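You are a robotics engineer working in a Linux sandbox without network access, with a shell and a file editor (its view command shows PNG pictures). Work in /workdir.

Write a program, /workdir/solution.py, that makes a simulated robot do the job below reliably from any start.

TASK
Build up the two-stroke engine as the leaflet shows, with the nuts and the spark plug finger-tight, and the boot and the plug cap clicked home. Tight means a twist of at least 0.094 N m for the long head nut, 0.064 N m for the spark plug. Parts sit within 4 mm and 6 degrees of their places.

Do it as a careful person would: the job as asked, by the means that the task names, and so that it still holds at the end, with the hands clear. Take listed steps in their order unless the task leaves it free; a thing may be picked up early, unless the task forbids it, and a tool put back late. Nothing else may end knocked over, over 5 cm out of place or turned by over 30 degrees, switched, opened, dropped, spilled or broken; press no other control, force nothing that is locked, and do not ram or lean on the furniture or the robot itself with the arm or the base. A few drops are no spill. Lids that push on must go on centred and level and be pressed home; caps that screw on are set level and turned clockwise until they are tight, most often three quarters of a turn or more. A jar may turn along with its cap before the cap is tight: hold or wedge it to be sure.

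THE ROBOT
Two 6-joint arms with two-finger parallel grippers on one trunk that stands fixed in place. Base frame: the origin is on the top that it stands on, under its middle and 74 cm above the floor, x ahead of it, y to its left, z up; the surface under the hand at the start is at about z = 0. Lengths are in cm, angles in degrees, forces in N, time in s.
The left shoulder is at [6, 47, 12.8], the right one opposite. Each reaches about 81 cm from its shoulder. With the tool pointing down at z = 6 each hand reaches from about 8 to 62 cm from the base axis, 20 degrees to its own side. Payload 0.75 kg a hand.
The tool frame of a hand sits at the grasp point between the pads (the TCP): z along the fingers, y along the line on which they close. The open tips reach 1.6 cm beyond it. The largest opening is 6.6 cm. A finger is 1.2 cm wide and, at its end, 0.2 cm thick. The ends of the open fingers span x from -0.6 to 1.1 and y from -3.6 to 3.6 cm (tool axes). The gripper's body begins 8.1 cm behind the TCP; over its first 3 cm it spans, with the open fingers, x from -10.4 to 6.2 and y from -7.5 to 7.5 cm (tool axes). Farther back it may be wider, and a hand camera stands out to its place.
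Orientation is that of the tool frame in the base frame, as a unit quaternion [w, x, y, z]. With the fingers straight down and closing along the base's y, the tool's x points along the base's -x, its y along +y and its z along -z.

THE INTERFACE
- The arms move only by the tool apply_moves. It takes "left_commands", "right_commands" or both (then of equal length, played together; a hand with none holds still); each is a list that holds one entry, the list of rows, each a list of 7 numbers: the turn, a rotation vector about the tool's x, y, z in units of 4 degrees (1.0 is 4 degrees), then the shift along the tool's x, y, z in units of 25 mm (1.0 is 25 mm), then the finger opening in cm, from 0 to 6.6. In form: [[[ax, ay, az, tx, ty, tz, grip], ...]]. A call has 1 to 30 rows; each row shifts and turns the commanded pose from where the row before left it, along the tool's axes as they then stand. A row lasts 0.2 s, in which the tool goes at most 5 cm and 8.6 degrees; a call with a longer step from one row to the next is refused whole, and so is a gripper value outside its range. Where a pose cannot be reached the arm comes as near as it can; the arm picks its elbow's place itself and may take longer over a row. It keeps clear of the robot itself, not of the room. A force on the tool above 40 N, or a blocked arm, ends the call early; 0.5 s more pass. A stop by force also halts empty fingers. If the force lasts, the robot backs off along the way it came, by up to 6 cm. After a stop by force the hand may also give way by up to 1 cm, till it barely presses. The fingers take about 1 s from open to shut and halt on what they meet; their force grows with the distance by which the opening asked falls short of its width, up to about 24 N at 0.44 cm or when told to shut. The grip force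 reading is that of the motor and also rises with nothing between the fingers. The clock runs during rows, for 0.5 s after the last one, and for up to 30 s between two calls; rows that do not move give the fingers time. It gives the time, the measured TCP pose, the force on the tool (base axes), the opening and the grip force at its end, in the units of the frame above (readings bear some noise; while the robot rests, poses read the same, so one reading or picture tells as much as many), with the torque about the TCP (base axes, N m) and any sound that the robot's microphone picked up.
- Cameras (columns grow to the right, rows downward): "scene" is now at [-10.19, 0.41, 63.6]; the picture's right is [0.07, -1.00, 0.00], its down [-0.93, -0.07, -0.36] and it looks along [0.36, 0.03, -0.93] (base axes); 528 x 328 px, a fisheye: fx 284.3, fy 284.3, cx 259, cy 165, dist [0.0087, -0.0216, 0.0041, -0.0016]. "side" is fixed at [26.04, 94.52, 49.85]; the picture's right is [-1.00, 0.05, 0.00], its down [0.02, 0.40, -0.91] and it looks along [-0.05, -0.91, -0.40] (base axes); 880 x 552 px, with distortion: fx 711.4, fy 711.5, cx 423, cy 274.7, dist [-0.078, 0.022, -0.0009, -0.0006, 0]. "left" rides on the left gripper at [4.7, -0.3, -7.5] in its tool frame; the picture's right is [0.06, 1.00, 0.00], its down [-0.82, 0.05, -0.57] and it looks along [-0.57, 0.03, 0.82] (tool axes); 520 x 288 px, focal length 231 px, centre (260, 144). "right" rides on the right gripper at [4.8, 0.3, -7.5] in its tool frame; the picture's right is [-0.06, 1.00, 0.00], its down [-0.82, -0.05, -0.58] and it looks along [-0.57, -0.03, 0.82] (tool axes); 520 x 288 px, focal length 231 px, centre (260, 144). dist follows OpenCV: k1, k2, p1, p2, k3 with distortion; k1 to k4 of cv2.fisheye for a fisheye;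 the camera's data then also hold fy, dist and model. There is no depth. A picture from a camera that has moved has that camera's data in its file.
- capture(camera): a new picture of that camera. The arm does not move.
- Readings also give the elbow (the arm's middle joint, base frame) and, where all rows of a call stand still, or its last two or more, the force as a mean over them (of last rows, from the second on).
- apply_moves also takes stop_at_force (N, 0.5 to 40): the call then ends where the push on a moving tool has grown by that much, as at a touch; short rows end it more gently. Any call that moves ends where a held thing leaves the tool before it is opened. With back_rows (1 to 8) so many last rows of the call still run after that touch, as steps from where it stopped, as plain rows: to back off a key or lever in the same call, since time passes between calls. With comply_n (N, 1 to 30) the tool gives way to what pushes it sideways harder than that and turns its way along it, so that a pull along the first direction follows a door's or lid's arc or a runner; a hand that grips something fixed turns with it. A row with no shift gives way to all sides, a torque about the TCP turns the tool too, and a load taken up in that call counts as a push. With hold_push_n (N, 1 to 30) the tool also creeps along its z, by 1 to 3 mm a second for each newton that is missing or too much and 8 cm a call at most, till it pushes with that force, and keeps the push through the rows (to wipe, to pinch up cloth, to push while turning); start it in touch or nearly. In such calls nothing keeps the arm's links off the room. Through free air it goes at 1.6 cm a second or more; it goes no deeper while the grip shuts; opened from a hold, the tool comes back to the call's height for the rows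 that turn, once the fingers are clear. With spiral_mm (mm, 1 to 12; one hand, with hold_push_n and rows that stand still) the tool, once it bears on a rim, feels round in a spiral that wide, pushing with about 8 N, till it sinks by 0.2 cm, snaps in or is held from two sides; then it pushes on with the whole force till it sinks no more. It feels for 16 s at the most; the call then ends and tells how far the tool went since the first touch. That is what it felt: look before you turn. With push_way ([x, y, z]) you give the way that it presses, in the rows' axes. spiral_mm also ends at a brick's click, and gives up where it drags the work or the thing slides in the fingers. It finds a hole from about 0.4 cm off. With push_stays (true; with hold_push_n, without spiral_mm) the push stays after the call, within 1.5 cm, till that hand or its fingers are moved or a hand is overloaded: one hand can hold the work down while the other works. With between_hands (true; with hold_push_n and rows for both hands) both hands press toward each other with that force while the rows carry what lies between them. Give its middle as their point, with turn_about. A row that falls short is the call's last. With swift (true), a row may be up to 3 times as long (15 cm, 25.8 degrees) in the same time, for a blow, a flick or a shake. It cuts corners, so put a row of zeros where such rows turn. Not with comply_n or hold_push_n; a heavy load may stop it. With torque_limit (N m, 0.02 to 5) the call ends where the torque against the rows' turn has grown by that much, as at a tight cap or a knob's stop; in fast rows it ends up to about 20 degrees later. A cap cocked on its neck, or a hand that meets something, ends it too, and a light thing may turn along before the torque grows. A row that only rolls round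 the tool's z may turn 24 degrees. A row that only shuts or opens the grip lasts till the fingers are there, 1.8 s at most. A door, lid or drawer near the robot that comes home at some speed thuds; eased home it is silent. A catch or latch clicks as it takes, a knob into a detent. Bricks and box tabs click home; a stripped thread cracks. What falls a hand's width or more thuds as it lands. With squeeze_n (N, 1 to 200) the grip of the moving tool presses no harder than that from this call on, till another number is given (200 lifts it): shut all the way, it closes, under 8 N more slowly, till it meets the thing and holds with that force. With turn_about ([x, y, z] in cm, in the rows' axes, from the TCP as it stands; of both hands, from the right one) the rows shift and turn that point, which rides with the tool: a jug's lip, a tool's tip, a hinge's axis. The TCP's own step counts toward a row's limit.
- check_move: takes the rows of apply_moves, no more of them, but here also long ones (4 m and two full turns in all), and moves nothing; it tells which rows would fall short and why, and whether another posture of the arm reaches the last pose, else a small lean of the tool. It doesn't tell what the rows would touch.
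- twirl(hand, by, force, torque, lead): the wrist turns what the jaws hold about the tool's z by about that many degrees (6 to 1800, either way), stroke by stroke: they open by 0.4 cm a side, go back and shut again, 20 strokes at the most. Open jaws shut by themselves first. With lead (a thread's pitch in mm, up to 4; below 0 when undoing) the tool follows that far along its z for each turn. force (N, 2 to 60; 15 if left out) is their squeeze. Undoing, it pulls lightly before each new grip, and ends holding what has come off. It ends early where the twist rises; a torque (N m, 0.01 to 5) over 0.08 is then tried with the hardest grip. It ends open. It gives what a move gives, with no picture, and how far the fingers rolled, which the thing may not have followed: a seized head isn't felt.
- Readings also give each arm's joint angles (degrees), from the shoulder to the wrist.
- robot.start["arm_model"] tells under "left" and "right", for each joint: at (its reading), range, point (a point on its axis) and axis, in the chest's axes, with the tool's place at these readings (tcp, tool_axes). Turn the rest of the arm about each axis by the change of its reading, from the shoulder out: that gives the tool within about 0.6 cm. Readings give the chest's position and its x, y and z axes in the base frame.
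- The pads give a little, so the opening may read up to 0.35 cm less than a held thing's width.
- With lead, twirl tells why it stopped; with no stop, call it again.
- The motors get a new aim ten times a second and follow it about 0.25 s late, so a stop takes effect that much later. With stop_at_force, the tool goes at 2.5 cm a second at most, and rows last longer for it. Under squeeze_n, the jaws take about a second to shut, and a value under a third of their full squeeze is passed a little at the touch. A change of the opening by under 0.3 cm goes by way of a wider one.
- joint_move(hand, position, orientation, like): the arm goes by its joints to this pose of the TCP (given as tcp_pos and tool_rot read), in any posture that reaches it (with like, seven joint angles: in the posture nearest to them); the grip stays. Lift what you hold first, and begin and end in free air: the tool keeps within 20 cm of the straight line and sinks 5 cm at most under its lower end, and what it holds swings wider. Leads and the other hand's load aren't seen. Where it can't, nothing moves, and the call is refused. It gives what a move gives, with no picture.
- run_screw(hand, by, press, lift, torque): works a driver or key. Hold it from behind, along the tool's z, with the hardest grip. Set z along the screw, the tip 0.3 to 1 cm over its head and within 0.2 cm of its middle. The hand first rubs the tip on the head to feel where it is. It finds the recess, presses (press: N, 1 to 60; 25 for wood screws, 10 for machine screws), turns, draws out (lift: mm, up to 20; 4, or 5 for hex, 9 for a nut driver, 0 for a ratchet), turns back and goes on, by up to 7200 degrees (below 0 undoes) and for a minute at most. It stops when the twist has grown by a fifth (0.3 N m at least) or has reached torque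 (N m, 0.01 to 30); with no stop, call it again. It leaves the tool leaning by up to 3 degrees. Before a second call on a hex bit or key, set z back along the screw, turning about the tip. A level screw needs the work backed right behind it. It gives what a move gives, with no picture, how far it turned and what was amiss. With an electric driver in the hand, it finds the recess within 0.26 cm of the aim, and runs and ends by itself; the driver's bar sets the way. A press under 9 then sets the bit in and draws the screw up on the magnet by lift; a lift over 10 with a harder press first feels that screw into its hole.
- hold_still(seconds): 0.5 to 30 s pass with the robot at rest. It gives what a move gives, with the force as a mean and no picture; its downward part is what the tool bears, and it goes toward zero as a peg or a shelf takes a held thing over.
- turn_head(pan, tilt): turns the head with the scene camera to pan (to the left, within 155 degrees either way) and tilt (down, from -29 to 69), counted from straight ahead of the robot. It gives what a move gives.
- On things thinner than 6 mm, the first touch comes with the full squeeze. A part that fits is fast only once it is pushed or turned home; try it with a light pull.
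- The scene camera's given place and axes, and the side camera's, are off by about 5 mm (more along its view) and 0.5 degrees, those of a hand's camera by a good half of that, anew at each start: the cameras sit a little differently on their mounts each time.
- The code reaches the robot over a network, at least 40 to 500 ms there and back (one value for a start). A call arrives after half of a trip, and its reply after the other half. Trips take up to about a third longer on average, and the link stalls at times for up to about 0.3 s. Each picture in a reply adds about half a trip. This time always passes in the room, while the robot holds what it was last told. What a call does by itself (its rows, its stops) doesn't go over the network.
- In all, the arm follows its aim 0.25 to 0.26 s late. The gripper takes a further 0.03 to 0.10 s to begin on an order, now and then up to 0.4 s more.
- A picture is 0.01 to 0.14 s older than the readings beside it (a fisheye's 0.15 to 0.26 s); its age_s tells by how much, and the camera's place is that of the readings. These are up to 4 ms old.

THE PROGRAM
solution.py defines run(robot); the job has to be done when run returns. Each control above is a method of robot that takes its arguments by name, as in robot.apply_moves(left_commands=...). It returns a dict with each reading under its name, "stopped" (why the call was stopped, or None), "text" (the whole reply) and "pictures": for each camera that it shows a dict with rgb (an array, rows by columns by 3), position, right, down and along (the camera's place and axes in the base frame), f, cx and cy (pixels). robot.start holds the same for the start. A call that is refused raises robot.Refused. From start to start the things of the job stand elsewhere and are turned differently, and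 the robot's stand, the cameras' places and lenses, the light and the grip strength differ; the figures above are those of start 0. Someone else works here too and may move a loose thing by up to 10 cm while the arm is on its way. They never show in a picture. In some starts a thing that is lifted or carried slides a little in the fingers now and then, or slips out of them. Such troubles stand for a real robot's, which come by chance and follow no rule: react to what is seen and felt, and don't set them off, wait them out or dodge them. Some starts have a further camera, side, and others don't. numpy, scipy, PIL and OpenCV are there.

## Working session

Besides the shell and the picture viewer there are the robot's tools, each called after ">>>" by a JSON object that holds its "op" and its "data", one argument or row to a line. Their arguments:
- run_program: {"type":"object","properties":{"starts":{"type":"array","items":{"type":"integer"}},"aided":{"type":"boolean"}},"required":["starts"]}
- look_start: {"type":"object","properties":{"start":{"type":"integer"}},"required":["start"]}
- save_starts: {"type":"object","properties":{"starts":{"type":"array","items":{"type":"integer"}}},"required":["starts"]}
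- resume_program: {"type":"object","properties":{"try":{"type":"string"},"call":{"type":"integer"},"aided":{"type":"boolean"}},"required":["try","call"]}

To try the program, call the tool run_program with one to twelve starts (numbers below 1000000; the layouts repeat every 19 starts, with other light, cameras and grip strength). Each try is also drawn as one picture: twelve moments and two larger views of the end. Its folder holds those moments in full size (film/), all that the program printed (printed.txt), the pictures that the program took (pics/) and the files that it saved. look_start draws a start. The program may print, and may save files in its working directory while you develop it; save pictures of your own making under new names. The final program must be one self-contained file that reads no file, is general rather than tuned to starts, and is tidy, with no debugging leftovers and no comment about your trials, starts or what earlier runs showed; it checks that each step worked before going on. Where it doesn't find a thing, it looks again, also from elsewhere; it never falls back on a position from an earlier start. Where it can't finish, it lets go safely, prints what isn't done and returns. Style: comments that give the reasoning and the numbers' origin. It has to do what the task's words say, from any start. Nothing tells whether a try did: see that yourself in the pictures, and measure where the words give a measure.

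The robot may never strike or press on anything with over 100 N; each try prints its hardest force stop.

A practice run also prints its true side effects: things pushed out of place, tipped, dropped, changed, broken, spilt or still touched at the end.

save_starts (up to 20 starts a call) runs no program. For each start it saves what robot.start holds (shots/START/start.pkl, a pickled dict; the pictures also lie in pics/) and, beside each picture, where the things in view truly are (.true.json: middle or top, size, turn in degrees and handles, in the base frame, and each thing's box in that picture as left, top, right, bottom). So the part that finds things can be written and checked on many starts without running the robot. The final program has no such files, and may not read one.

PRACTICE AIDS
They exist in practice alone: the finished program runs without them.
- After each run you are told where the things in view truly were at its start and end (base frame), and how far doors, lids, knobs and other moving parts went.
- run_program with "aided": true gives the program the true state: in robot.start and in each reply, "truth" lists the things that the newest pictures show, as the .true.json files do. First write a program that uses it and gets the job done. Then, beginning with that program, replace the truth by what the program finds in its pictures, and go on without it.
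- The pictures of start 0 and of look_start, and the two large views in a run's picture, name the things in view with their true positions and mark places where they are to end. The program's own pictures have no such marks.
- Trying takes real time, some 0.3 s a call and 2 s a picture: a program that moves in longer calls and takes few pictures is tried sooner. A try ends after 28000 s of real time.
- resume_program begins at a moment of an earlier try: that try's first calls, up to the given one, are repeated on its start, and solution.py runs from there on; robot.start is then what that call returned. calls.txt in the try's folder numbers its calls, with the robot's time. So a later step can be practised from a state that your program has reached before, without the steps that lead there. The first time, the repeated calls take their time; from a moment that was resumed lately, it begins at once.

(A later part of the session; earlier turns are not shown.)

```bash
cd /workdir; ls; ls src dev | head -80; wc -l src/*.py; cat dev/mk.sh; cat dev/harness.py
```

```text
__pycache__
dev
pics
runs
shots
solution.py
src
start0
dev:
ba.py
ba0.pkl
ba2.py
cam.py
common.py
dv.py
e1.py
e2.py
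e3.py
ed.py
fing.pkl
fing.py
fit3.py
harness.py
lib0.py
m.py
m0.png
m1.png
m2.png
mk.sh
mock.py
model0.py
model1.py
mont.py
p0.pkl
rep.sh
sheet.py
show.py
t.py
t2.py
t3.py
t4.py
t5.py
t6.py
t7.py
tab.py
tf.py
tp.py
turns.py
turns.sh
v.png
v1.png
v_nut.png
v_plug.png
v_reed.png
x1.py
x10.py
x11.py
x12.py
x13.py
x14.py
x15.py
x16.py
x17.py
x2.py
x3.py
x4.py
x5.py
x6.py
x7.pkl
x7.py
x8.py
x9.py
x9_a.pkl
x9_old.pkl

src:
a_geometry.py
b_vision.py
c_things.py
d_belief.py
e_arm.py
f_scene.py
g_finding.py
h_parts.py
i_hands.py
j_mating.py
k_run.py
   250 src/a_geometry.py
   219 src/b_vision.py
   167 src/c_things.py
   109 src/d_belief.py
   258 src/e_arm.py
   325 src/f_scene.py
   117 src/g_finding.py
   321 src/h_parts.py
   301 src/i_hands.py
   286 src/j_mating.py
    92 src/k_run.py
  2445 total
#!/bin/bash
# mk.sh experiment.py : development build
cd /workdir; cat src/[a-z]_*.py dev/harness.py "$@" > solution.py; python -m py_compile solution.py && wc -l solution.py

# ---------------- development harness ----------------
import pickle, time, io, os
np.set_printoptions(suppress=True,linewidth=200,precision=2)
def _named():
    N={'CRANKCASE':CRANKCASE,'BENCH':BENCH,'LEAFLET':LEAFLET,'F-1':FINGERS[-1],'F1':FINGERS[1],'MAST':MAST,'HOLDERS':HOLDERS,'ARM_BASE':ARM_BASE,'STUB':STUB}; N.update(SHAPES)
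    N.update({'class '+k:v for k,v in globals().items() if isinstance(v,type) and v.__module__==Scene.__module__ and k not in('Spy',)})
    N.update({'kind '+k:v for k,v in globals().get('KINDS',{}).items()})
    return N
def save(obj,f):
    ids={id(v):k for k,v in _named().items()}
    class P(pickle.Pickler):
        def persistent_id(s,o): return 'robot' if isinstance(o,Spy) else ids.get(id(o))
    with open(f,'wb') as h: P(h,2).dump(obj)
def load(f,robot=None):
    N=_named(); N['robot']=robot
    class U(pickle.Unpickler):
        def persistent_load(s,k): return N[k]
    return U(open(f,'rb')).load()
class TimeUp(BaseException): pass
REAL_LIMIT=125*60
class Spy:
    def __init__(s,r): s.r=r; s.start=r.start; s.Refused=r.Refused; s.n=0; s.clock=0; s.truth=None; s.t0=time.time(); s.log=open('replies.txt','w'); globals()['LOG']=open('log.txt','w')
    def __getattr__(s,k):
        f=getattr(s.r,k)
        def g(**a):
            if time.time()-s.t0>REAL_LIMIT: raise TimeUp
            s.n+=1; r=f(**a); s.clock=r.get('clock',s.clock); s.truth=r.get('truth',s.truth); s.last=r
            if k!='capture':
                side=[h for h in('left','right') if h+'_commands' in a or a.get('hand')==h]
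                lines=[l for l in r['text'].split('\n') if not l.startswith(('left_','right_','chest','head pan','clock','truth')) or any(l.startswith(h) for h in side)]
                s.log.write(f'{s.n} {k} t={s.clock} '+' | '.join(lines)[:900]+'\n'); s.log.flush()
                odd=[l for l in lines if l and not l.startswith(("left_","right_")) and "joints allow" not in l and "stops so far" not in l]
                if odd: say('   ',' | '.join(odd)[:260])
            return r
        return g
SPY=[None]; NPIC=[0]
def say(*a):
    if SPY[0]: LOG.write(' '.join([f'[{SPY[0].n} {SPY[0].clock:.0f}s]',*map(str,a)]).replace('  ',' ').replace('  ',' ')+'\n'); LOG.flush()
    else: print(*a)
def _vstate(v): return {k:x for k,x in v.__dict__.items() if k in('rgb','f','centre','fisheye','T','on_bench','fingers','scores')}
def _vset(v,d):
    T=d['T']; p=dict(rgb=d['rgb'],f=d['f'][0],fy=d['f'][1],cx=d['centre'][0]+.5,cy=d['centre'][1]+.5,position=T[:3,3],right=T[:3,0],down=T[:3,1],along=T[:3,2])
    if d['fisheye'] is not None: p.update(model='fisheye',dist=d['fisheye'])
    v.__init__(p); v.__dict__.update(d)
View.__getstate__=_vstate; View.__setstate__=_vset
_study=Scene.study
def _study2(self,view,arm,*a,**k):
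    if SPY[0] is None: return _study(self,view,arm,*a,**k)
    os.makedirs('dbg',exist_ok=True); n=SPY[0].n; lens=[x.lens for x in self.arms]
    for x in self.arms: x.lens=None
    save((self,arm,a,k,view),f'dbg/pre{n}.pkl')
    for x,l in zip(self.arms,lens): x.lens=l
    _study(self,view,arm,*a,**k)
    C=inv(view.T); save(dict(items=[(t.shape,C@t.T) for t in self.things]+view.fingers,scores={t.name:s for t,s in view.scores.items() if s},truth=SPY[0].truth),f'dbg/post{n}.pkl')
Scene.study=_study2
def checkpoint(obj,label): save(obj,f'ck_{label}.pkl'); say('checkpoint',label)
def true_of(name,near=None):
    T=[t for t in SPY[0].truth or [] if name in t['name']]
    if near is not None: T=sorted(T,key=lambda t:np.linalg.norm(np.array(t['centre'])-near))[:1]
    return [(t['centre'],t['yaw'],t['tilt']) for t in T]
NAMES={'green base gasket':'green gasket','copper head gasket':'copper gasket','finned cylinder barrel':'barrel','cylinder head':'head','thick head washer':'washer','reed valve block':'reed block','long head nut':'nut','spark plug':'spark plug','red plug cap':'plug cap','rubber inlet boot':'boot'}
def tru(part,r=1.6):
    if SPY[0] is None: return ''
    return [(t['centre'],t['yaw'],t['tilt']) for t in SPY[0].truth or [] if NAMES.get(t['name'])==part.name and np.linalg.norm(t['centre']-part.middle)<r] or ''
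def mishap(e):
    import traceback
    say('MISHAP',repr(e), traceback.format_exc() if not isinstance(e,Trouble) else [f.name for f in traceback.extract_tb(e.__traceback__)])
if '_run' not in globals() and 'run' in globals():
    _run=run; _build_in=build_in; _take_stock=take_stock
    def build_in(scene,name,stud):
        say('=====',name,stud,'real',round(time.time()-SPY[0].t0),mem()); _build_in(scene,name,stud); checkpoint(scene,f'{STEPS.index((name,stud))}')
    def take_stock(scene):
        _take_stock(scene); checkpoint(scene,'stock')
        for t in scene.things: say('stock',t.name,t.middle,round(angle(t.T[:3,2],Z)))
    def run(robot):
        robot=SPY[0]=Spy(robot)
        try: _run(robot)
        except TimeUp: print('TIME UP')
        import resource; print('calls',robot.n,'clock',robot.clock,'real',round(time.time()-robot.t0),'cpu',round(time.process_time()),'MB',resource.getrusage(0).ru_maxrss//1000)
def mem():
```

```bash
cd /workdir; cat src/a_geometry.py src/b_vision.py src/c_things.py
```

```text
import contextlib
import functools
import itertools
import re
from collections import Counter
from dataclasses import dataclass

import cv2
import numpy as np
from scipy.spatial import ConvexHull, cKDTree
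from scipy.spatial.transform import Rotation


class Trouble(Exception):
    """A step did not work."""


# ======================================================================================
# Poses. A pose is a 4 x 4 matrix; lengths are in cm and angles in degrees throughout.
# ======================================================================================

X, Y, Z = np.eye(3)


def length(v):
    return np.sqrt(np.einsum("...i,...i", v, v))


def unit(v):
    return v / np.maximum(length(v), 1e-12)[..., None]


def turn(rotvec):
    """The rotation matrix of a rotation vector in degrees."""
    return cv2.Rodrigues(np.radians(np.asarray(rotvec, float)))[0]


def rotvec(R):
    return np.degrees(Rotation.from_matrix(R[:3, :3]).as_rotvec())


def pose(p=(0, 0, 0), R=None):
    T = np.eye(4)
    T[:3, 3] = p
    if R is not None:
        T[:3, :3] = R
    return T


def inv(T):
    return pose(-T[:3, :3].T @ T[:3, 3], T[:3, :3].T)


def place(T, points):
    return np.asarray(points, float) @ T[:3, :3].T + T[:3, 3]


def nudged(T, d):
    """T shifted by d[:3] and turned about its own origin by d[3:], both in the outer axes."""
    return pose(T[:3, 3] + d[:3], turn(d[3:]) @ T[:3, :3])


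def raised(T, height):
    return pose(height * Z) @ T


def spun(T, degrees):
    """T turned about its own z."""
    return T @ pose(R=turn(degrees * Z))


def bearing(v):
    """The direction of a vector seen from above, counter-clockwise from x."""
    return np.degrees(np.arctan2(v[1], v[0]))


def offset(T, T0):
    """The d for which nudged(T0, d) is T."""
    return np.r_[T[:3, 3] - T0[:3, 3], rotvec(T[:3, :3] @ T0[:3, :3].T)]


def angle(a, b):
    return np.degrees(np.arccos(np.clip(unit(a) @ unit(b), -1, 1)))


def swing(a, b):
    """The shortest rotation that takes the direction a to b."""
    return turn(unit(np.cross(a, b) + 1e-9 * X) * angle(a, b))


# ======================================================================================
# Shapes. Every thing is a set of convex solids, some with bores along the thing's z.
# ======================================================================================

def thinned(points, spacing):
    """The first of the points in each cube of that size."""
    return points[np.sort(np.unique(np.floor(points / spacing), axis=0, return_index=True)[1])]


def through_box(low, high, eye, rays):
    """The numbers of the rays whose lines pass through a box."""
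    inverse_rays = 1 / (np.ascontiguousarray(rays.T) + 1e-12)
    a, b = (low - eye)[:, None] * inverse_rays, (high - eye)[:, None] * inverse_rays
    return np.nonzero(np.minimum(a, b).max(0) <= np.maximum(a, b).min(0))[0]


class Solid:
    """The convex hull of some points. bores are (x, y, radius); paint names the colour."""

    def __init__(self, points, paint, bores=(), edged=True):
        self.hull = hull = ConvexHull(points)
        self.points = np.asarray(points, float)[hull.vertices]
        self.paint, self.bores, self.edged = paint, bores, edged
        self.planes = np.unique(hull.equations.round(5), axis=0)
        self.low, self.high = self.points.min(0), self.points.max(0)

    def edges(self, step):
        """Rows of point, direction, the two faces' normals and length along every edge."""
        hull, rows = self.hull, []
        for i, j in itertools.product(range(len(hull.simplices)), range(3)):
            other = hull.neighbors[i, j]
            n1, n2 = hull.equations[i, :3], hull.equations[other, :3]
            if other < i or n1 @ n2 > 0.9999:
                continue
            a, b = hull.points[np.delete(hull.simplices[i], j)]
            count = int(np.ceil(length(b - a) / step))
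            rows += [[*(a + (b - a) * (k + 0.5) / count), *unit(b - a), *n1, *n2, length(b - a) / count] for k in range(count)]
        for x, y, r in self.bores:
            count = max(16, int(2 * np.pi * r / step))
            for (z, n), a in itertools.product(((self.low[2], -1), (self.high[2], 1)),
                                               np.arange(count) * 2 * np.pi / count):
                c, s = np.cos(a), np.sin(a)
                rows.append([x + r * c, y + r * s, z, -s, c, 0, 0, 0, n, -c, -s, 0, 2 * np.pi * r / count])
        return np.array(rows)

    @functools.cache
    def skin(self, spacing):
        """Points all over the surface, at most about spacing apart, corners first."""
        points = [self.points]
        for corners in self.hull.points[self.hull.simplices]:
            a, b, c = corners[np.argsort(-length(corners[[1, 2, 0]] - corners[[2, 0, 1]]))]
            u, v = np.meshgrid(*(np.linspace(0, 1, 2 + int(2 * length(p - a) / spacing)) for p in (b, c)))
            u, v = u[u + v < 1.001], v[u + v < 1.001]
            points.append(a + np.outer(u, b - a) + np.outer(v, c - a))
        return thinned(np.vstack(points), spacing)

    def entry(self, eye, rays):
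        """How far along each ray, in units of its length, it enters the solid (inf: never)."""
        near, result = through_box(self.low, self.high, eye, rays), np.full(len(rays), np.inf)
        if not len(near):
            return result
        with np.errstate(divide="ignore", invalid="ignore"):
            slope = rays[near] @ self.planes[:, :3].T
            t = -(self.planes[:, :3] @ eye + self.planes[:, 3]) / slope
        enter = np.where(slope < 0, t, 0).max(1)
        leave = np.where(slope >= 0, t, np.inf).min(1)
        for x, y, r in self.bores:
            o, d = eye[:2] - (x, y), rays[near, :2]
            a, b = (d * d).sum(1) + 1e-12, d @ o
            root = np.sqrt(np.maximum(b * b - a * (o @ o - r * r), 0))
            enter = np.where((enter > (-b - root) / a) & (enter < (root - b) / a), (root - b) / a, enter)
        result[near] = np.where(enter < leave, enter, np.inf)
        return result


def ring(r, sides=24, x=0, y=0, phase=0):
    a = np.arange(sides) * 2 * np.pi / sides + np.radians(phase)
    return np.c_[x + r * np.cos(a), y + r * np.sin(a)]


def prism(outline, z0, z1, paint, **more):
    return Solid([(x, y, z) for x, y in outline for z in (z0, z1)], paint, **more)


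def box(x0, x1, y0, y1, z0, z1, paint, **more):
    return prism([(x0, y0), (x1, y0), (x1, y1), (x0, y1)], z0, z1, paint, **more)


def plate(width, length, corner, z0, z1, paint, **more):
    """A plate about the z axis, width along x and length along y, with round corners."""
    arc = ring(corner, 20)[:6] + (width / 2 - corner, length / 2 - corner)
    return prism([p * s for p in arc for s in ((1, 1), (1, -1), (-1, 1), (-1, -1))], z0, z1, paint, **more)


def lathe(profile, paint, at=(0, 0), sides=24, axis=2, phase=0, **more):
    """A turned solid from (radius, height) pairs; with axis 0 it lies along x, at (y, z)."""
    points = np.array([(x, y, h) for r, h in profile for x, y in ring(r, sides, *at, phase)])
    return Solid(points if axis == 2 else points[:, [2, 0, 1]], paint, **more)


def rod(r, h0, h1, paint, at=(0, 0), **more):
    return lathe([(r, h0), (r, h1)], paint, at, **more)


class Shape:
    """Solids in one frame, with their edges sampled every step cm."""

    def __init__(self, solids, step=0.25):
        self.solids = solids
        parts = [s.edges(step) if s.edged else np.zeros((0, 13)) for s in solids]
        rows = np.vstack(parts)
        self.owner = np.repeat(np.arange(len(parts)), [len(p) for p in parts])
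        self.edge, self.tangent, self.n1, self.n2 = (rows[:, i:i + 3] for i in (0, 3, 6, 9))
        self.length = rows[:, 12]
        # Faces that meet at over 37 degrees show a crease; flatter edges show only as an outline.
        self.crease = (self.n1 * self.n2).sum(1) < 0.8
        self.points = np.vstack([s.points for s in solids])
        self.low, self.high = self.points.min(0), self.points.max(0)
        self.middle, self.radius = (self.low + self.high) / 2, length(self.high - self.low) / 2
        self.slim = self.high[2] > 2.5 * self.high[0]

    @functools.cache
    def skin(self, spacing):
        return thinned(np.vstack([s.skin(spacing) for s in self.solids]), spacing)

    @functools.cache
    def faces(self):
        """For each face on which the shape can lie still: its outward normal, and by how many
        degrees the shape may be tipped before it falls over."""
        volumes = [s.hull.volume for s in self.solids]
        mass = np.average([(s.low + s.high) / 2 for s in self.solids], 0, volumes)
        planes, faces = np.unique(ConvexHull(self.points).equations.round(4), axis=0), []
        for *normal, d in planes:
            height = -(mass @ normal + d)
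            inward = -(planes[:, :3] @ (mass + height * np.array(normal)) + planes[:, 3])
            slant = length(np.cross(planes[:, :3], normal))
            tip = np.degrees(np.arctan2((inward[slant > 0.01] / slant[slant > 0.01]).min(), height))
            faces += [(unit(np.array(normal)), tip)] * bool(tip > 0)
        return sorted(faces, key=lambda face: -face[1])

    def tree(self):
        return cKDTree(self.skin(0.3))

    def holds(self, point):
        return any((s.planes[:, :3] @ point + s.planes[:, 3]).max() < 0.3 for s in self.solids)

    def facing(self, eye):
        """The numbers of the edge samples that can show from eye (in the shape's frame)."""
        a, b = ((eye - self.edge) * self.n1).sum(1) > 0, ((eye - self.edge) * self.n2).sum(1) > 0
        return np.nonzero((a != b) | (self.crease & a))[0]

    def entry(self, eye, rays):
        """The distance to the first solid on each ray, and that solid's number."""
        depth, which = np.full(len(rays), np.inf), np.zeros(len(rays), int)
        near = through_box(self.low, self.high, eye, rays)
        if len(near):
            each = np.array([s.entry(eye, rays[near]) for s in self.solids])
            depth[near], which[near] = each.min(0), each.argmin(0)
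        return depth, which


# ======================================================================================
# Fitting shapes to pictures by their edges.
# ======================================================================================

def sample(image, uv):
    """Bilinear values of a float32 image at uv (any leading shape); 0 outside it."""
    flat = uv.reshape(-1, 2).astype(np.float32)
    rows = -(-len(flat) // 1024)
    grid = np.resize(flat, (rows, 1024, 2))
    values = cv2.remap(image, grid, None, cv2.INTER_LINEAR)
    return values.reshape(rows * 1024, -1)[:len(flat)].reshape(*uv.shape[:-1], -1)


@functools.lru_cache(5)
def edge_maps(view):
    """A view's two gradients, and its grain by blur. They are big, so only the last few are kept."""
    # The root lifts the dark parts' edges; dividing by the mean takes out the exposure.
    tone = np.sqrt(view.rgb.astype(np.float32) + 6)
    smooth = cv2.GaussianBlur(tone * (10 / tone.mean()), (0, 0), 0.6)
    gx, gy = (cv2.Scharr(smooth, -1, *d, scale=1 / 32) for d in ((1, 0), (0, 1)))
    # The grain is each pixel's edge direction as a doubled angle, of length 1 at a strong edge.
    # Summed along a model's edges it rewards agreement and comes to nothing on mere clutter.
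    xx, xy, yy = (np.einsum("...i,...i", a, b) / 3 for a, b in ((gx, gx), (gx, gy), (gy, gy)))
    return gx, gy, {0: np.dstack([xx - yy, 2 * xy]) / (xx + yy + 0.25 ** 2)[..., None]}


class View:
    """One picture, with its lens and its camera's pose T."""

    def __init__(self, picture):
        self.rgb = picture["rgb"]
        self.size = np.array(self.rgb.shape[1::-1])
        self.f = np.array([picture["f"], picture.get("fy", picture["f"])])
        self.centre = np.array([picture["cx"], picture["cy"]]) - 0.5
        self.fisheye = picture["dist"] if picture.get("model") == "fisheye" else None
        u, _, vt = np.linalg.svd(np.array([picture["right"], picture["down"], picture["along"]]).T)
        self.T = pose(picture["position"], u @ vt)
        self.on_bench, self.fingers, self.scores = None, [], {}    # filled in when it is studied

    def pixels(self, x, y, z):
        if self.fisheye is None:
            scale = 1 / np.maximum(z, 0.01)
        else:
            r = np.hypot(x, y) + 1e-9
            a = np.arctan2(r, z)
            scale = a * np.polyval([*self.fisheye[::-1], 1], a * a) / r
        return [c * scale * float(f) + float(centre) for c, f, centre in zip((x, y), self.f, self.centre)]

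    def project(self, Q):
        """Pixels of points given in the camera's frame."""
        return np.stack(self.pixels(Q[..., 0], Q[..., 1], Q[..., 2]), -1)

    def rays(self, uv):
        """Unit rays through pixels, in the camera's frame."""
        n = (np.asarray(uv, float) - self.centre) / self.f
        if self.fisheye is not None:
            r = np.maximum(np.linalg.norm(n, axis=-1, keepdims=True), 1e-9)
            a = r
            for _ in range(5):
                a = r / np.polyval([*self.fisheye[::-1], 1], a * a)
            n = n / r * np.tan(np.minimum(a, 1.5))
        return unit(np.concatenate([n, np.ones_like(n[..., :1])], -1))

    def inside(self, uv, border=2):
        return ((uv > border) & (uv < self.size - 1 - border)).all(-1)

    def cover(self, shape, T):
        """The pixels that a shape covers, given its pose in the camera's frame."""
        mask = np.zeros(self.size[::-1], np.uint8)
        for solid in shape.solids:
            Q = place(T, solid.points)
            if self.fisheye is not None or Q[:, 2].min() < 1:
                Q = place(T, solid.skin(1.5))
            if Q[:, 2].max() > 1:
                cv2.fillConvexPoly(mask, cv2.convexHull(np.int32(8 * self.project(Q[Q[:, 2] > 1]))), 1, shift=3)
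        return mask

    def agreement(self, u, v, du, dv, blur=0):
        """How well the picture's edges at u, v run in the directions du, dv, from -1 to 1."""
        grain = edge_maps(self)[2]
        if blur not in grain:
            grain[blur] = cv2.GaussianBlur(grain[0], (0, 0), blur)
        e = cv2.remap(grain[blur], u.astype(np.float32), v.astype(np.float32), cv2.INTER_LINEAR)
        return (e[..., 0] * (dv * dv - du * du) - e[..., 1] * 2 * du * dv) / (du * du + dv * dv + 1e-9)

    def nearest_edges(self, uv, normal, reach):
        """Along each normal, the offset in pixels to the likeliest edge within reach, and its weight."""
        t = np.arange(-np.ceil(reach * 2 + 1), np.ceil(reach * 2 + 1) + 1) / 2
        at = uv[:, None] + normal[:, None] * t[:, None]
        gx, gy = (sample(gradient, at) for gradient in edge_maps(self)[:2])
        nx, ny = normal[:, None, :1], normal[:, None, 1:]
        across = np.sqrt(((gx * nx + gy * ny) ** 2).mean(2))
        along = np.sqrt(((gy * nx - gx * ny) ** 2).mean(2))
        before, here, after = across[:, :-2], across[:, 1:-1], across[:, 2:]
        clean = np.maximum(here - 1.5 * along[:, 1:-1], 0)
< truncated lines 348-372 >
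...ck = inv(To)
            rays = place(T, shape.edge[k]) @ back[:3, :3].T
            k = k[other.entry(back[:3, 3], rays)[0] > 1 - 0.15 / length(rays)]
        stride = 1 + len(k) // limit
        self.index = k = k[::stride]
        self.points, self.tangent = shape.edge[k], shape.tangent[k]
        # Each sample's weight is the number of pixels of edge that it stands for.
        self.weight = self.seen(T)[3] * shape.length[k] * stride * sparse

    def seen(self, T):
        """Points in the camera's frame, pixels, normals and pixels per cm."""
        Q = place(T, self.points)
        uv = self.view.project(Q)
        d = (self.view.project(Q + 0.01 * self.tangent @ T[:3, :3].T) - uv) / 0.01
        return Q, uv, unit(d[:, ::-1] * (1, -1)), length(d)

    def score(self, T, blur=0):
        """The share of the outline that the picture bears out at the pose or poses T."""
        if not len(self.points):
            return np.zeros(T.shape[:-2])
        rows = np.float32(T.reshape(-1, 4, 4).transpose(1, 0, 2)[:3])
        (u, v), (u1, v1) = (self.view.pixels(*(rows @ np.float32(np.vstack([p.T, np.ones(len(p))]))))
                            for p in (self.points, self.points + 0.05 * self.tangent))
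        shares = self.view.agreement(u, v, u1 - u, v1 - v, blur) @ self.weight / (self.weight.sum() + 10)
        return shares.reshape(T.shape[:-2])

    def misfit(self, T, reach):
        """Offsets to the picture's edges, their weights, and their change with a nudge of T."""
        if not len(self.points):
            return np.zeros(0), np.zeros(0), np.zeros((0, 6))
        Q, uv, normal, _ = self.seen(T)
        gap, weight = self.view.nearest_edges(uv, normal, reach)
        by_shift = np.stack([((self.view.project(Q + 1e-3 * a) - uv) * normal).sum(1) / 1e-3 for a in np.eye(3)], 1)
        by_turn = np.radians(np.cross(Q - T[:3, 3], by_shift))
        # Neighbouring pixels err together: 6 px of edge count as one measure, good to 0.5 px.
        return gap, weight * self.weight / (6 * 0.5 ** 2), np.hstack([by_shift, by_turn])


class Outlines:
    """The outlines of one shape in several views; here the poses are in the base frame."""

    def __init__(self, views, shape, T, others, limit):
        self.each = []
        for view in views:
            C = inv(view.T)
            self.each.append((C, Outline(view, shape, C @ T, view.fingers + [(s, C @ To) for s, To in others], limit)))
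        self.shares = np.sqrt([outline.weight.sum() + 1e-6 for _, outline in self.each])

    def score(self, T, blur=0):
        return np.average([outline.score(C @ T, blur) for C, outline in self.each], 0, self.shares)

    def misfit(self, T, reach):
        gaps, weights, changes = zip(*(outline.misfit(C @ T, reach) for C, outline in self.each))
        changes = [J @ np.kron(np.eye(2), C[:3, :3]) for J, (C, _) in zip(changes, self.each)]
        return np.concatenate(gaps), np.concatenate(weights), np.vstack(changes)


def refine(outline, T, d, information, reaches):
    """Robust least squares for the nudge d that lays T's outline on the picture's edges, when
    it is believed beforehand to be zero with that information. Returns d and its information."""
    for reach in reaches:
        gap, weight, J = outline.misfit(nudged(T, d), reach)
        step = np.zeros(6)
        for _ in range(4):
            w = weight / (1 + ((gap - J @ step) / (0.35 * reach)) ** 2) ** 2
            H = information + J.T @ (J * w[:, None])
            step = np.linalg.solve(H, J.T @ (w * gap) - information @ d)
        d = d + step
    return d, H


def slight(T, T0):
    """offset(T, T0) for poses that hardly differ."""
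    D = T[:3, :3] @ T0[:3, :3].T
    return np.r_[T[:3, 3] - T0[:3, 3], np.degrees([D[2, 1], D[0, 2], D[1, 0]])]


def many_nudged(T, d):
    out = np.tile(T, (len(d), 1, 1))
    out[:, :3, :3] = Rotation.from_rotvec(d[:, 3:], degrees=True).as_matrix() @ T[:3, :3]
    out[:, :3, 3] += d[:, :3]
    return out


def search(score, covariance, count=1200, keep=4, blurs=(3, 2, 1.2, 0.7)):
    """The best few of many random nudges, bred over rounds on ever sharper edge maps.
    score(nudges, blur) rates them; they are drawn from the given covariance."""
    rng = np.random.default_rng(0)
    root = np.linalg.cholesky(covariance + 1e-10 * np.eye(len(covariance)))
    z = 1.2 * rng.normal(size=(count, len(root)))
    z[0] = 0
    for i, blur in enumerate(blurs):
        merit = score(z @ root.T, blur)
        order = np.argsort(-merit * np.exp(-0.015 * (z * z).sum(1)))
        if i == len(blurs) - 1:
            return z[order[:keep]] @ root.T
        best = z[order[:count // 40]]
        z = np.vstack([best, np.repeat(best, 20, 0) + 0.45 * 0.55 ** i * rng.normal(size=(20 * len(best), len(root)))])


# ======================================================================================
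# The things, measured from close pictures. A part's frame has its origin under its middle and
# the base frame's axes when the part sits in its place; the engine's is on the table under the bore.
# ======================================================================================

STUDS = [(2.1, 2.5), (-2.1, -2.5), (2.1, -2.5), (-2.1, 2.5)]    # crosswise, the order for the nuts
MAT_LOW, MAT_HIGH = np.array([-12, -38, 0]), np.array([14, 38, 0.9])
DECK, STUD_TOP, INLET = 11.2, 22.05, (0, 8.4, 8.57)
PEGS = (-17.5, -22.5, -27.5, -32.5)


def crankcase():
    case = dict(paint="grey", axis=0, sides=32)
    solids = [box(-6.5, 6.5, -11, 11, 0.9, 1.58, "blue"), box(-2.94, 2.94, -3.5, 3.5, 8, DECK, "grey"),
              rod(4.44, -3.55, 3.55, at=(0, 6.16), **case), rod(3.82, -5.52, -3.68, at=(0, 6.16), **case),
              rod(2.86, -3.2, 3.2, at=(-7.18, 4.96), **case), rod(1.91, 12.37, 15.9, "grey", sides=32),
              rod(2.07, DECK - 0.1, DECK + 0.01, "grey", sides=32),
              rod(0.8, DECK, 12.4, "grey", edged=False), rod(1.2, 3.5, 5.6, at=(0, 6.16), edged=False, **case)]
    # The inlet block is four walls round the pocket's floor.
    solids += [box(x0, x1, y0, y1, 1.58, top, "grey") for x0, x1, y0, y1, top in (
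        (-2.36, 2.36, 3, 7.08, INLET[2]), (-2.36, 2.36, 9.73, 10.77, INLET[2]), (-1.53, 1.53, 7.08, 9.73, 5.9),
        (-2.36, -1.53, 7.08, 9.73, INLET[2]), (1.53, 2.36, 7.08, 9.73, INLET[2]))]
    solids += [rod(0.28, DECK, STUD_TOP, "grey", at, sides=16) for at in STUDS]
    solids += [rod(0.64, 1.58, 2.07, "grey", (x, y), sides=12) for x in (-5.2, 5.2) for y in (-9.7, 9.7)]
    return Shape(solids, 0.2)


def bench():
    """The mat, and on it the crankcase's stops and the wooden holders and pegs."""
    solids = [box(*np.c_[MAT_LOW, MAT_HIGH].flat, "mat"), rod(1.3, 0.9, 2.3, "wood", (6.5, -29), bores=[(6.5, -29, 0.7)]),
              rod(0.45, 0.9, 1.25, "wood", (6.5, -34.5), sides=12)]
    for s in (-1, 1):
        solids += [box(6.62 * s, 8.07 * s, -5, 5, 0.9, 1.55, "wood"), box(-3.5, 3.5, 11.13 * s, 12.6 * s, 0.9, 1.55, "wood"),
                   box(-7.7, -4.3, 20 + 1.5 * s, 20 + 2.1 * s, 0.9, 3.4, "wood")]
        solids += [box(x - 1.05, x + 1.05, 30 + 2.4 * s, 30 + 3.2 * s, 0.9, 1.9, "wood") for x in (-6, 5.5)]
    for y in PEGS:
        solids += [rod(r, 0.9, top, "wood", (x, y), sides=12) for r, top, x in ((0.5, 1.8, -7.5), (0.24, 2.2, -7.5), (0.22, 1.25, -1.5))]
    return Shape(solids, 0.3)


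def leaflet():
    """An A3 card that leans back by 30 degrees on its stand; its origin is at the lower edge."""
    face = [(x, y, z) for y in (-21.2, 21.2) for x, z in ((0, 0.18), (15.24, 26.3), (15.26, 26.29), (0.02, 0.17))]
    return Shape([Solid(face, "grey"), box(0.3, 17, -21.2, 21.2, 0, 0.2, "grey", edged=False),
                  Solid([(x, y, z) for y in (-21, 21) for x, z in ((0.5, 0.1), (17, 0.1), (13, 21))], "grey", edged=False)], 0.4)


def holes(bore, stud):
    return [(0, 0, bore)] + [(x, y, stud) for x, y in STUDS]


def barrel():
    def stub(r, y0, y1):
        return Solid([(x, y, z) for x, z in ring(r, 24, 0, 2.03) for y in (y0, y1)], "grey")
    solids = [plate(5.8, 6.8, 0.6, 6.2, 6.6, "grey", bores=holes(2.02, 0.36)), plate(5.8, 6.8, 0.6, 0, 0.6, "grey"),
              stub(1.29, -3, -6.23), stub(1.53, -6.23, -6.8)]
    for i in range(6):
        fin = plate(5.8, 10.4, 0.9, 5.38 - 0.84 * i, 5.68 - 0.84 * i, "grey")
        # The three lower fins stop short of the exhaust stub.
        solids.append(fin if i < 3 else Solid(fin.points + np.outer(fin.points[:, 1] < 0, 1.8 * Y), "grey"))
    return Shape(solids + [box(-2.4, 2.4, -2.9, 2.9, 0.3, 6.15, "grey", edged=False)], 0.2)


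def head():
    bores = holes(0.72, 0.37)
    solids = [plate(5.75, 10.35, 0.75, 0, 1.1, "grey"), rod(1.14, 1.1, 2.8, "grey", bores=bores[:1])]
    solids += [rod(0.8, 1.1, 2.8, "grey", bore[:2], bores=[bore]) for bore in bores[1:]]
    fins = [(-2.72, 2.72, y) for y in (1.35, 3.69, 4.34, 4.98)] + [(-1.4, 1.4, 2.5), (0.9, 2.72, 0.45), (-2.72, -0.9, 0.45)]
    return Shape(solids + [box(x0, x1, s * y - 0.12, s * y + 0.12, 1.1, 2.7, "grey") for x0, x1, y in fins for s in (-1, 1)], 0.2)


def reed():
    corners = list(itertools.product((-1, 1), repeat=2))
    wedge = [(1.36 * x, half * y, z) for x, y in corners for half, z in ((1.15, 2.45), (1.15, 1.83), (0.2, 0))]
    flange = [((2.19 - bevel) * x, (2.29 - bevel) * y, z) for x, y in corners
              for bevel, z in ((0.14, 2.45), (0, 2.59), (0, 3.44), (0.14, 3.58))]
    return Shape([Solid(flange, "blue"), Solid(wedge, "blue"), lathe([(1.1, 3.58), (1.1, 4.64), (0.92, 4.8)], "blue"),
                  rod(0.79, 4.79, 4.805, "grey")], 0.15)


def boot():
    return Shape([rod(1.6, 0, 3.2, "grey", bores=[(0, 0, 1.15)]), rod(1.68, 0.38, 1.12, "grey", bores=[(0, 0, 1.6)])], 0.15)


def plug():
    return Shape([lathe([(0.56, 0), (0.65, 0.17), (0.65, 1.21)], "grey"), rod(0.94, 1.21, 1.4, "grey"), rod(0.765, 1.4, 1.755, "grey"),
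                  rod(0.905, 1.755, 2.765, "grey", sides=6), rod(0.547, 2.765, 5.8, "grey"), rod(0.27, 5.8, 6.7, "grey")], 0.1)


def cap():
    dome = [(0.92 * np.cos(a), 4.35 + np.sin(a)) for a in np.radians([0, 25, 50, 75])]
    return Shape([lathe([(0.92, 0)] + dome, "red")], 0.1)


def finger(side):
    """A finger in the tool's frame with the jaws shut. Its pad toes in by 6 degrees, so that the
    tip pinches first. Only the long edges near the tip are sharp enough to fit."""
    def section(z):
        return [(x, side * y, z) for x in (-0.11 - 0.36 * (1.6 - z), 0.87 + 0.197 * (1.6 - z))
                for y in (-0.018 + 0.1007 * (1.6 - z), 0.15 + 0.4515 * (1.6 - z))]
    shape = Shape([Solid(section(1.6) + section(-3.2), "grey"),
                   box(-2.6, 2.65, 0.4 * side, 2.9 * side, -6.2, -4.2, "grey", edged=False),
                   Solid(section(-3.1) + section(-4.5), "grey", edged=False)], 0.1)
    x, y, z = np.abs(shape.edge[:, 0] - 0.38), np.abs(shape.edge[:, 1]), shape.edge[:, 2]
    outer = y > 0.1 + 0.3 * (1.6 - z)
    shape.length = shape.length * (z > -2.2) * ((z > 1.55) | (x > 0.4) & (outer == (shape.edge[:, 0] > 0.38)))
    return shape


TABLE = np.array([33, 59])    # how far the table surely goes on from the engine
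SMALL = 4.1    # the radius of a shape up to which its size in a picture tells little of its distance
CRANKCASE, BENCH, LEAFLET, FINGERS = crankcase(), bench(), leaflet(), {side: finger(side) for side in (-1, 1)}
HOLDERS = Shape(BENCH.solids[1:], 5)
SHAPES = {"reed block": reed(), "boot": boot(), "barrel": barrel(), "head": head(), "spark plug": plug(), "plug cap": cap(),
          "green gasket": Shape([plate(5.8, 7.0, 0.6, 0, 0.16, "green", bores=holes(2.12, 0.41))], 0.15),
          "copper gasket": Shape([plate(5.8, 6.6, 0.6, 0, 0.16, "copper", bores=holes(2.12, 0.41))], 0.15),
          "washer": Shape([rod(0.745, 0, 0.28, "brass", sides=32, bores=[(0, 0, 0.34)])], 0.08),
          "nut": Shape([rod(0.735, 0, 2.2, "grey", sides=6, bores=[(0, 0, 0.32)]),
                        lathe([(0.735, 2.2), (0.66, 2.28)], "grey", sides=6)], 0.08)}
STUB = Shape(SHAPES["barrel"].solids[2:4], 0.2)
WEIGHTS = {"barrel": 4.0, "head": 2.0, "reed block": 0.4, "spark plug": 0.4}    # N; the others are slight
# Where the mat's holders would have the gaskets and the washers. The other parts lie anywhere;
# they are looked for from big to small, since a small shape fits into any big patch.
HELD_READY = [("green gasket", (-6, 30, 1.9)), ("copper gasket", (5.5, 30, 1.9))] + [("washer", (-7.5, y, 1.8)) for y in PEGS]
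SCATTERED = ["barrel", "head", "reed block", "plug cap", "boot", "spark plug", "nut", "nut", "nut", "nut"]


@dataclass
class Kind:
    """How a part is gripped and built in."""
    on: str              # what it goes onto
    seat: tuple          # its origin there, in that thing's frame
    grips: list          # heights on its axis, each with its width and the directions for the jaws to close in
    turns: object        # the turns about its axis under which it looks the same
    entry: float         # how far over its seat it first meets what it goes onto
    let_go: float        # how far over its seat it is let go, or sits before it is pressed or screwed
    play: float          # how far it may be off sideways as it enters
    clicks: bool = False
    pitch: float = 0
    tight: float = 0     # N m, as the task asks
    hexagon: tuple = ()  # the grip to tighten it by

    @property
    def thread(self):
        """The degrees that it takes to screw it home."""
        return 360 * self.let_go / self.pitch


ROUND, HEX, TWO_WAYS = range(0, 360, 15), range(0, 360, 60), (0, 180)
# The gaskets are let go early because the hand's body would meet the studs, the washers
# because the fingertips would meet the fins. Between the nuts the jaws can hardly open round the
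# plug's hexagon, so it is carried and run down by its insulator.
KINDS = {
    "reed block": Kind("crankcase", (0, 8.4, 6.25), [(3.0, 4.3, TWO_WAYS), (3.0, 4.5, (90, 270))], TWO_WAYS, 2.35, 0.1, 0.15),
    "boot": Kind("reed block", (0, 0, 3.67), [(1.9, 3.2, ROUND)], ROUND, 0.95, 0.2, 0.1, clicks=True),
    "green gasket": Kind("crankcase", (0, 0, DECK), [(0.08, 5.8, TWO_WAYS)], TWO_WAYS, 10.85, 3, 0.11),
    "barrel": Kind("crankcase", (0, 0, 11.37), [(5.3, 5.8, TWO_WAYS)], (0,), 10.65, 0, 0.07),
    "copper gasket": Kind("crankcase", (0, 0, 17.97), [(0.08, 5.8, TWO_WAYS)], TWO_WAYS, 4.05, 1, 0.11),
    "head": Kind("crankcase", (0, 0, 18.14), [(0.85, 5.75, TWO_WAYS)], TWO_WAYS, 3.85, 0, 0.07),
    "washer": Kind("crankcase", (0, 0, 20.95), [(0.14, 1.49, ROUND)], ROUND, 1.05, 0.5, 0.045),
    "nut": Kind("crankcase", (0, 0, 21.25), [(1.1, 1.29, range(30, 360, 60)), (1.1, 1.49, HEX)], HEX, 0.8, 0.6, 0.05,
                pitch=0.1, tight=0.094, hexagon=(1.1, 1.29, HEX)),
    "spark plug": Kind("head", (0, 0, 1.6), [(3.8, 1.08, ROUND)], HEX, 1.2, 0.5, 0.08,
                       pitch=0.125, tight=0.064, hexagon=(2.5, 1.57, HEX)),
    "plug cap": Kind("spark plug", (0, 0, 2.91), [(3.0, 1.84, ROUND)], ROUND, 3.8, 0.2, 0.08, clicks=True)}
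```

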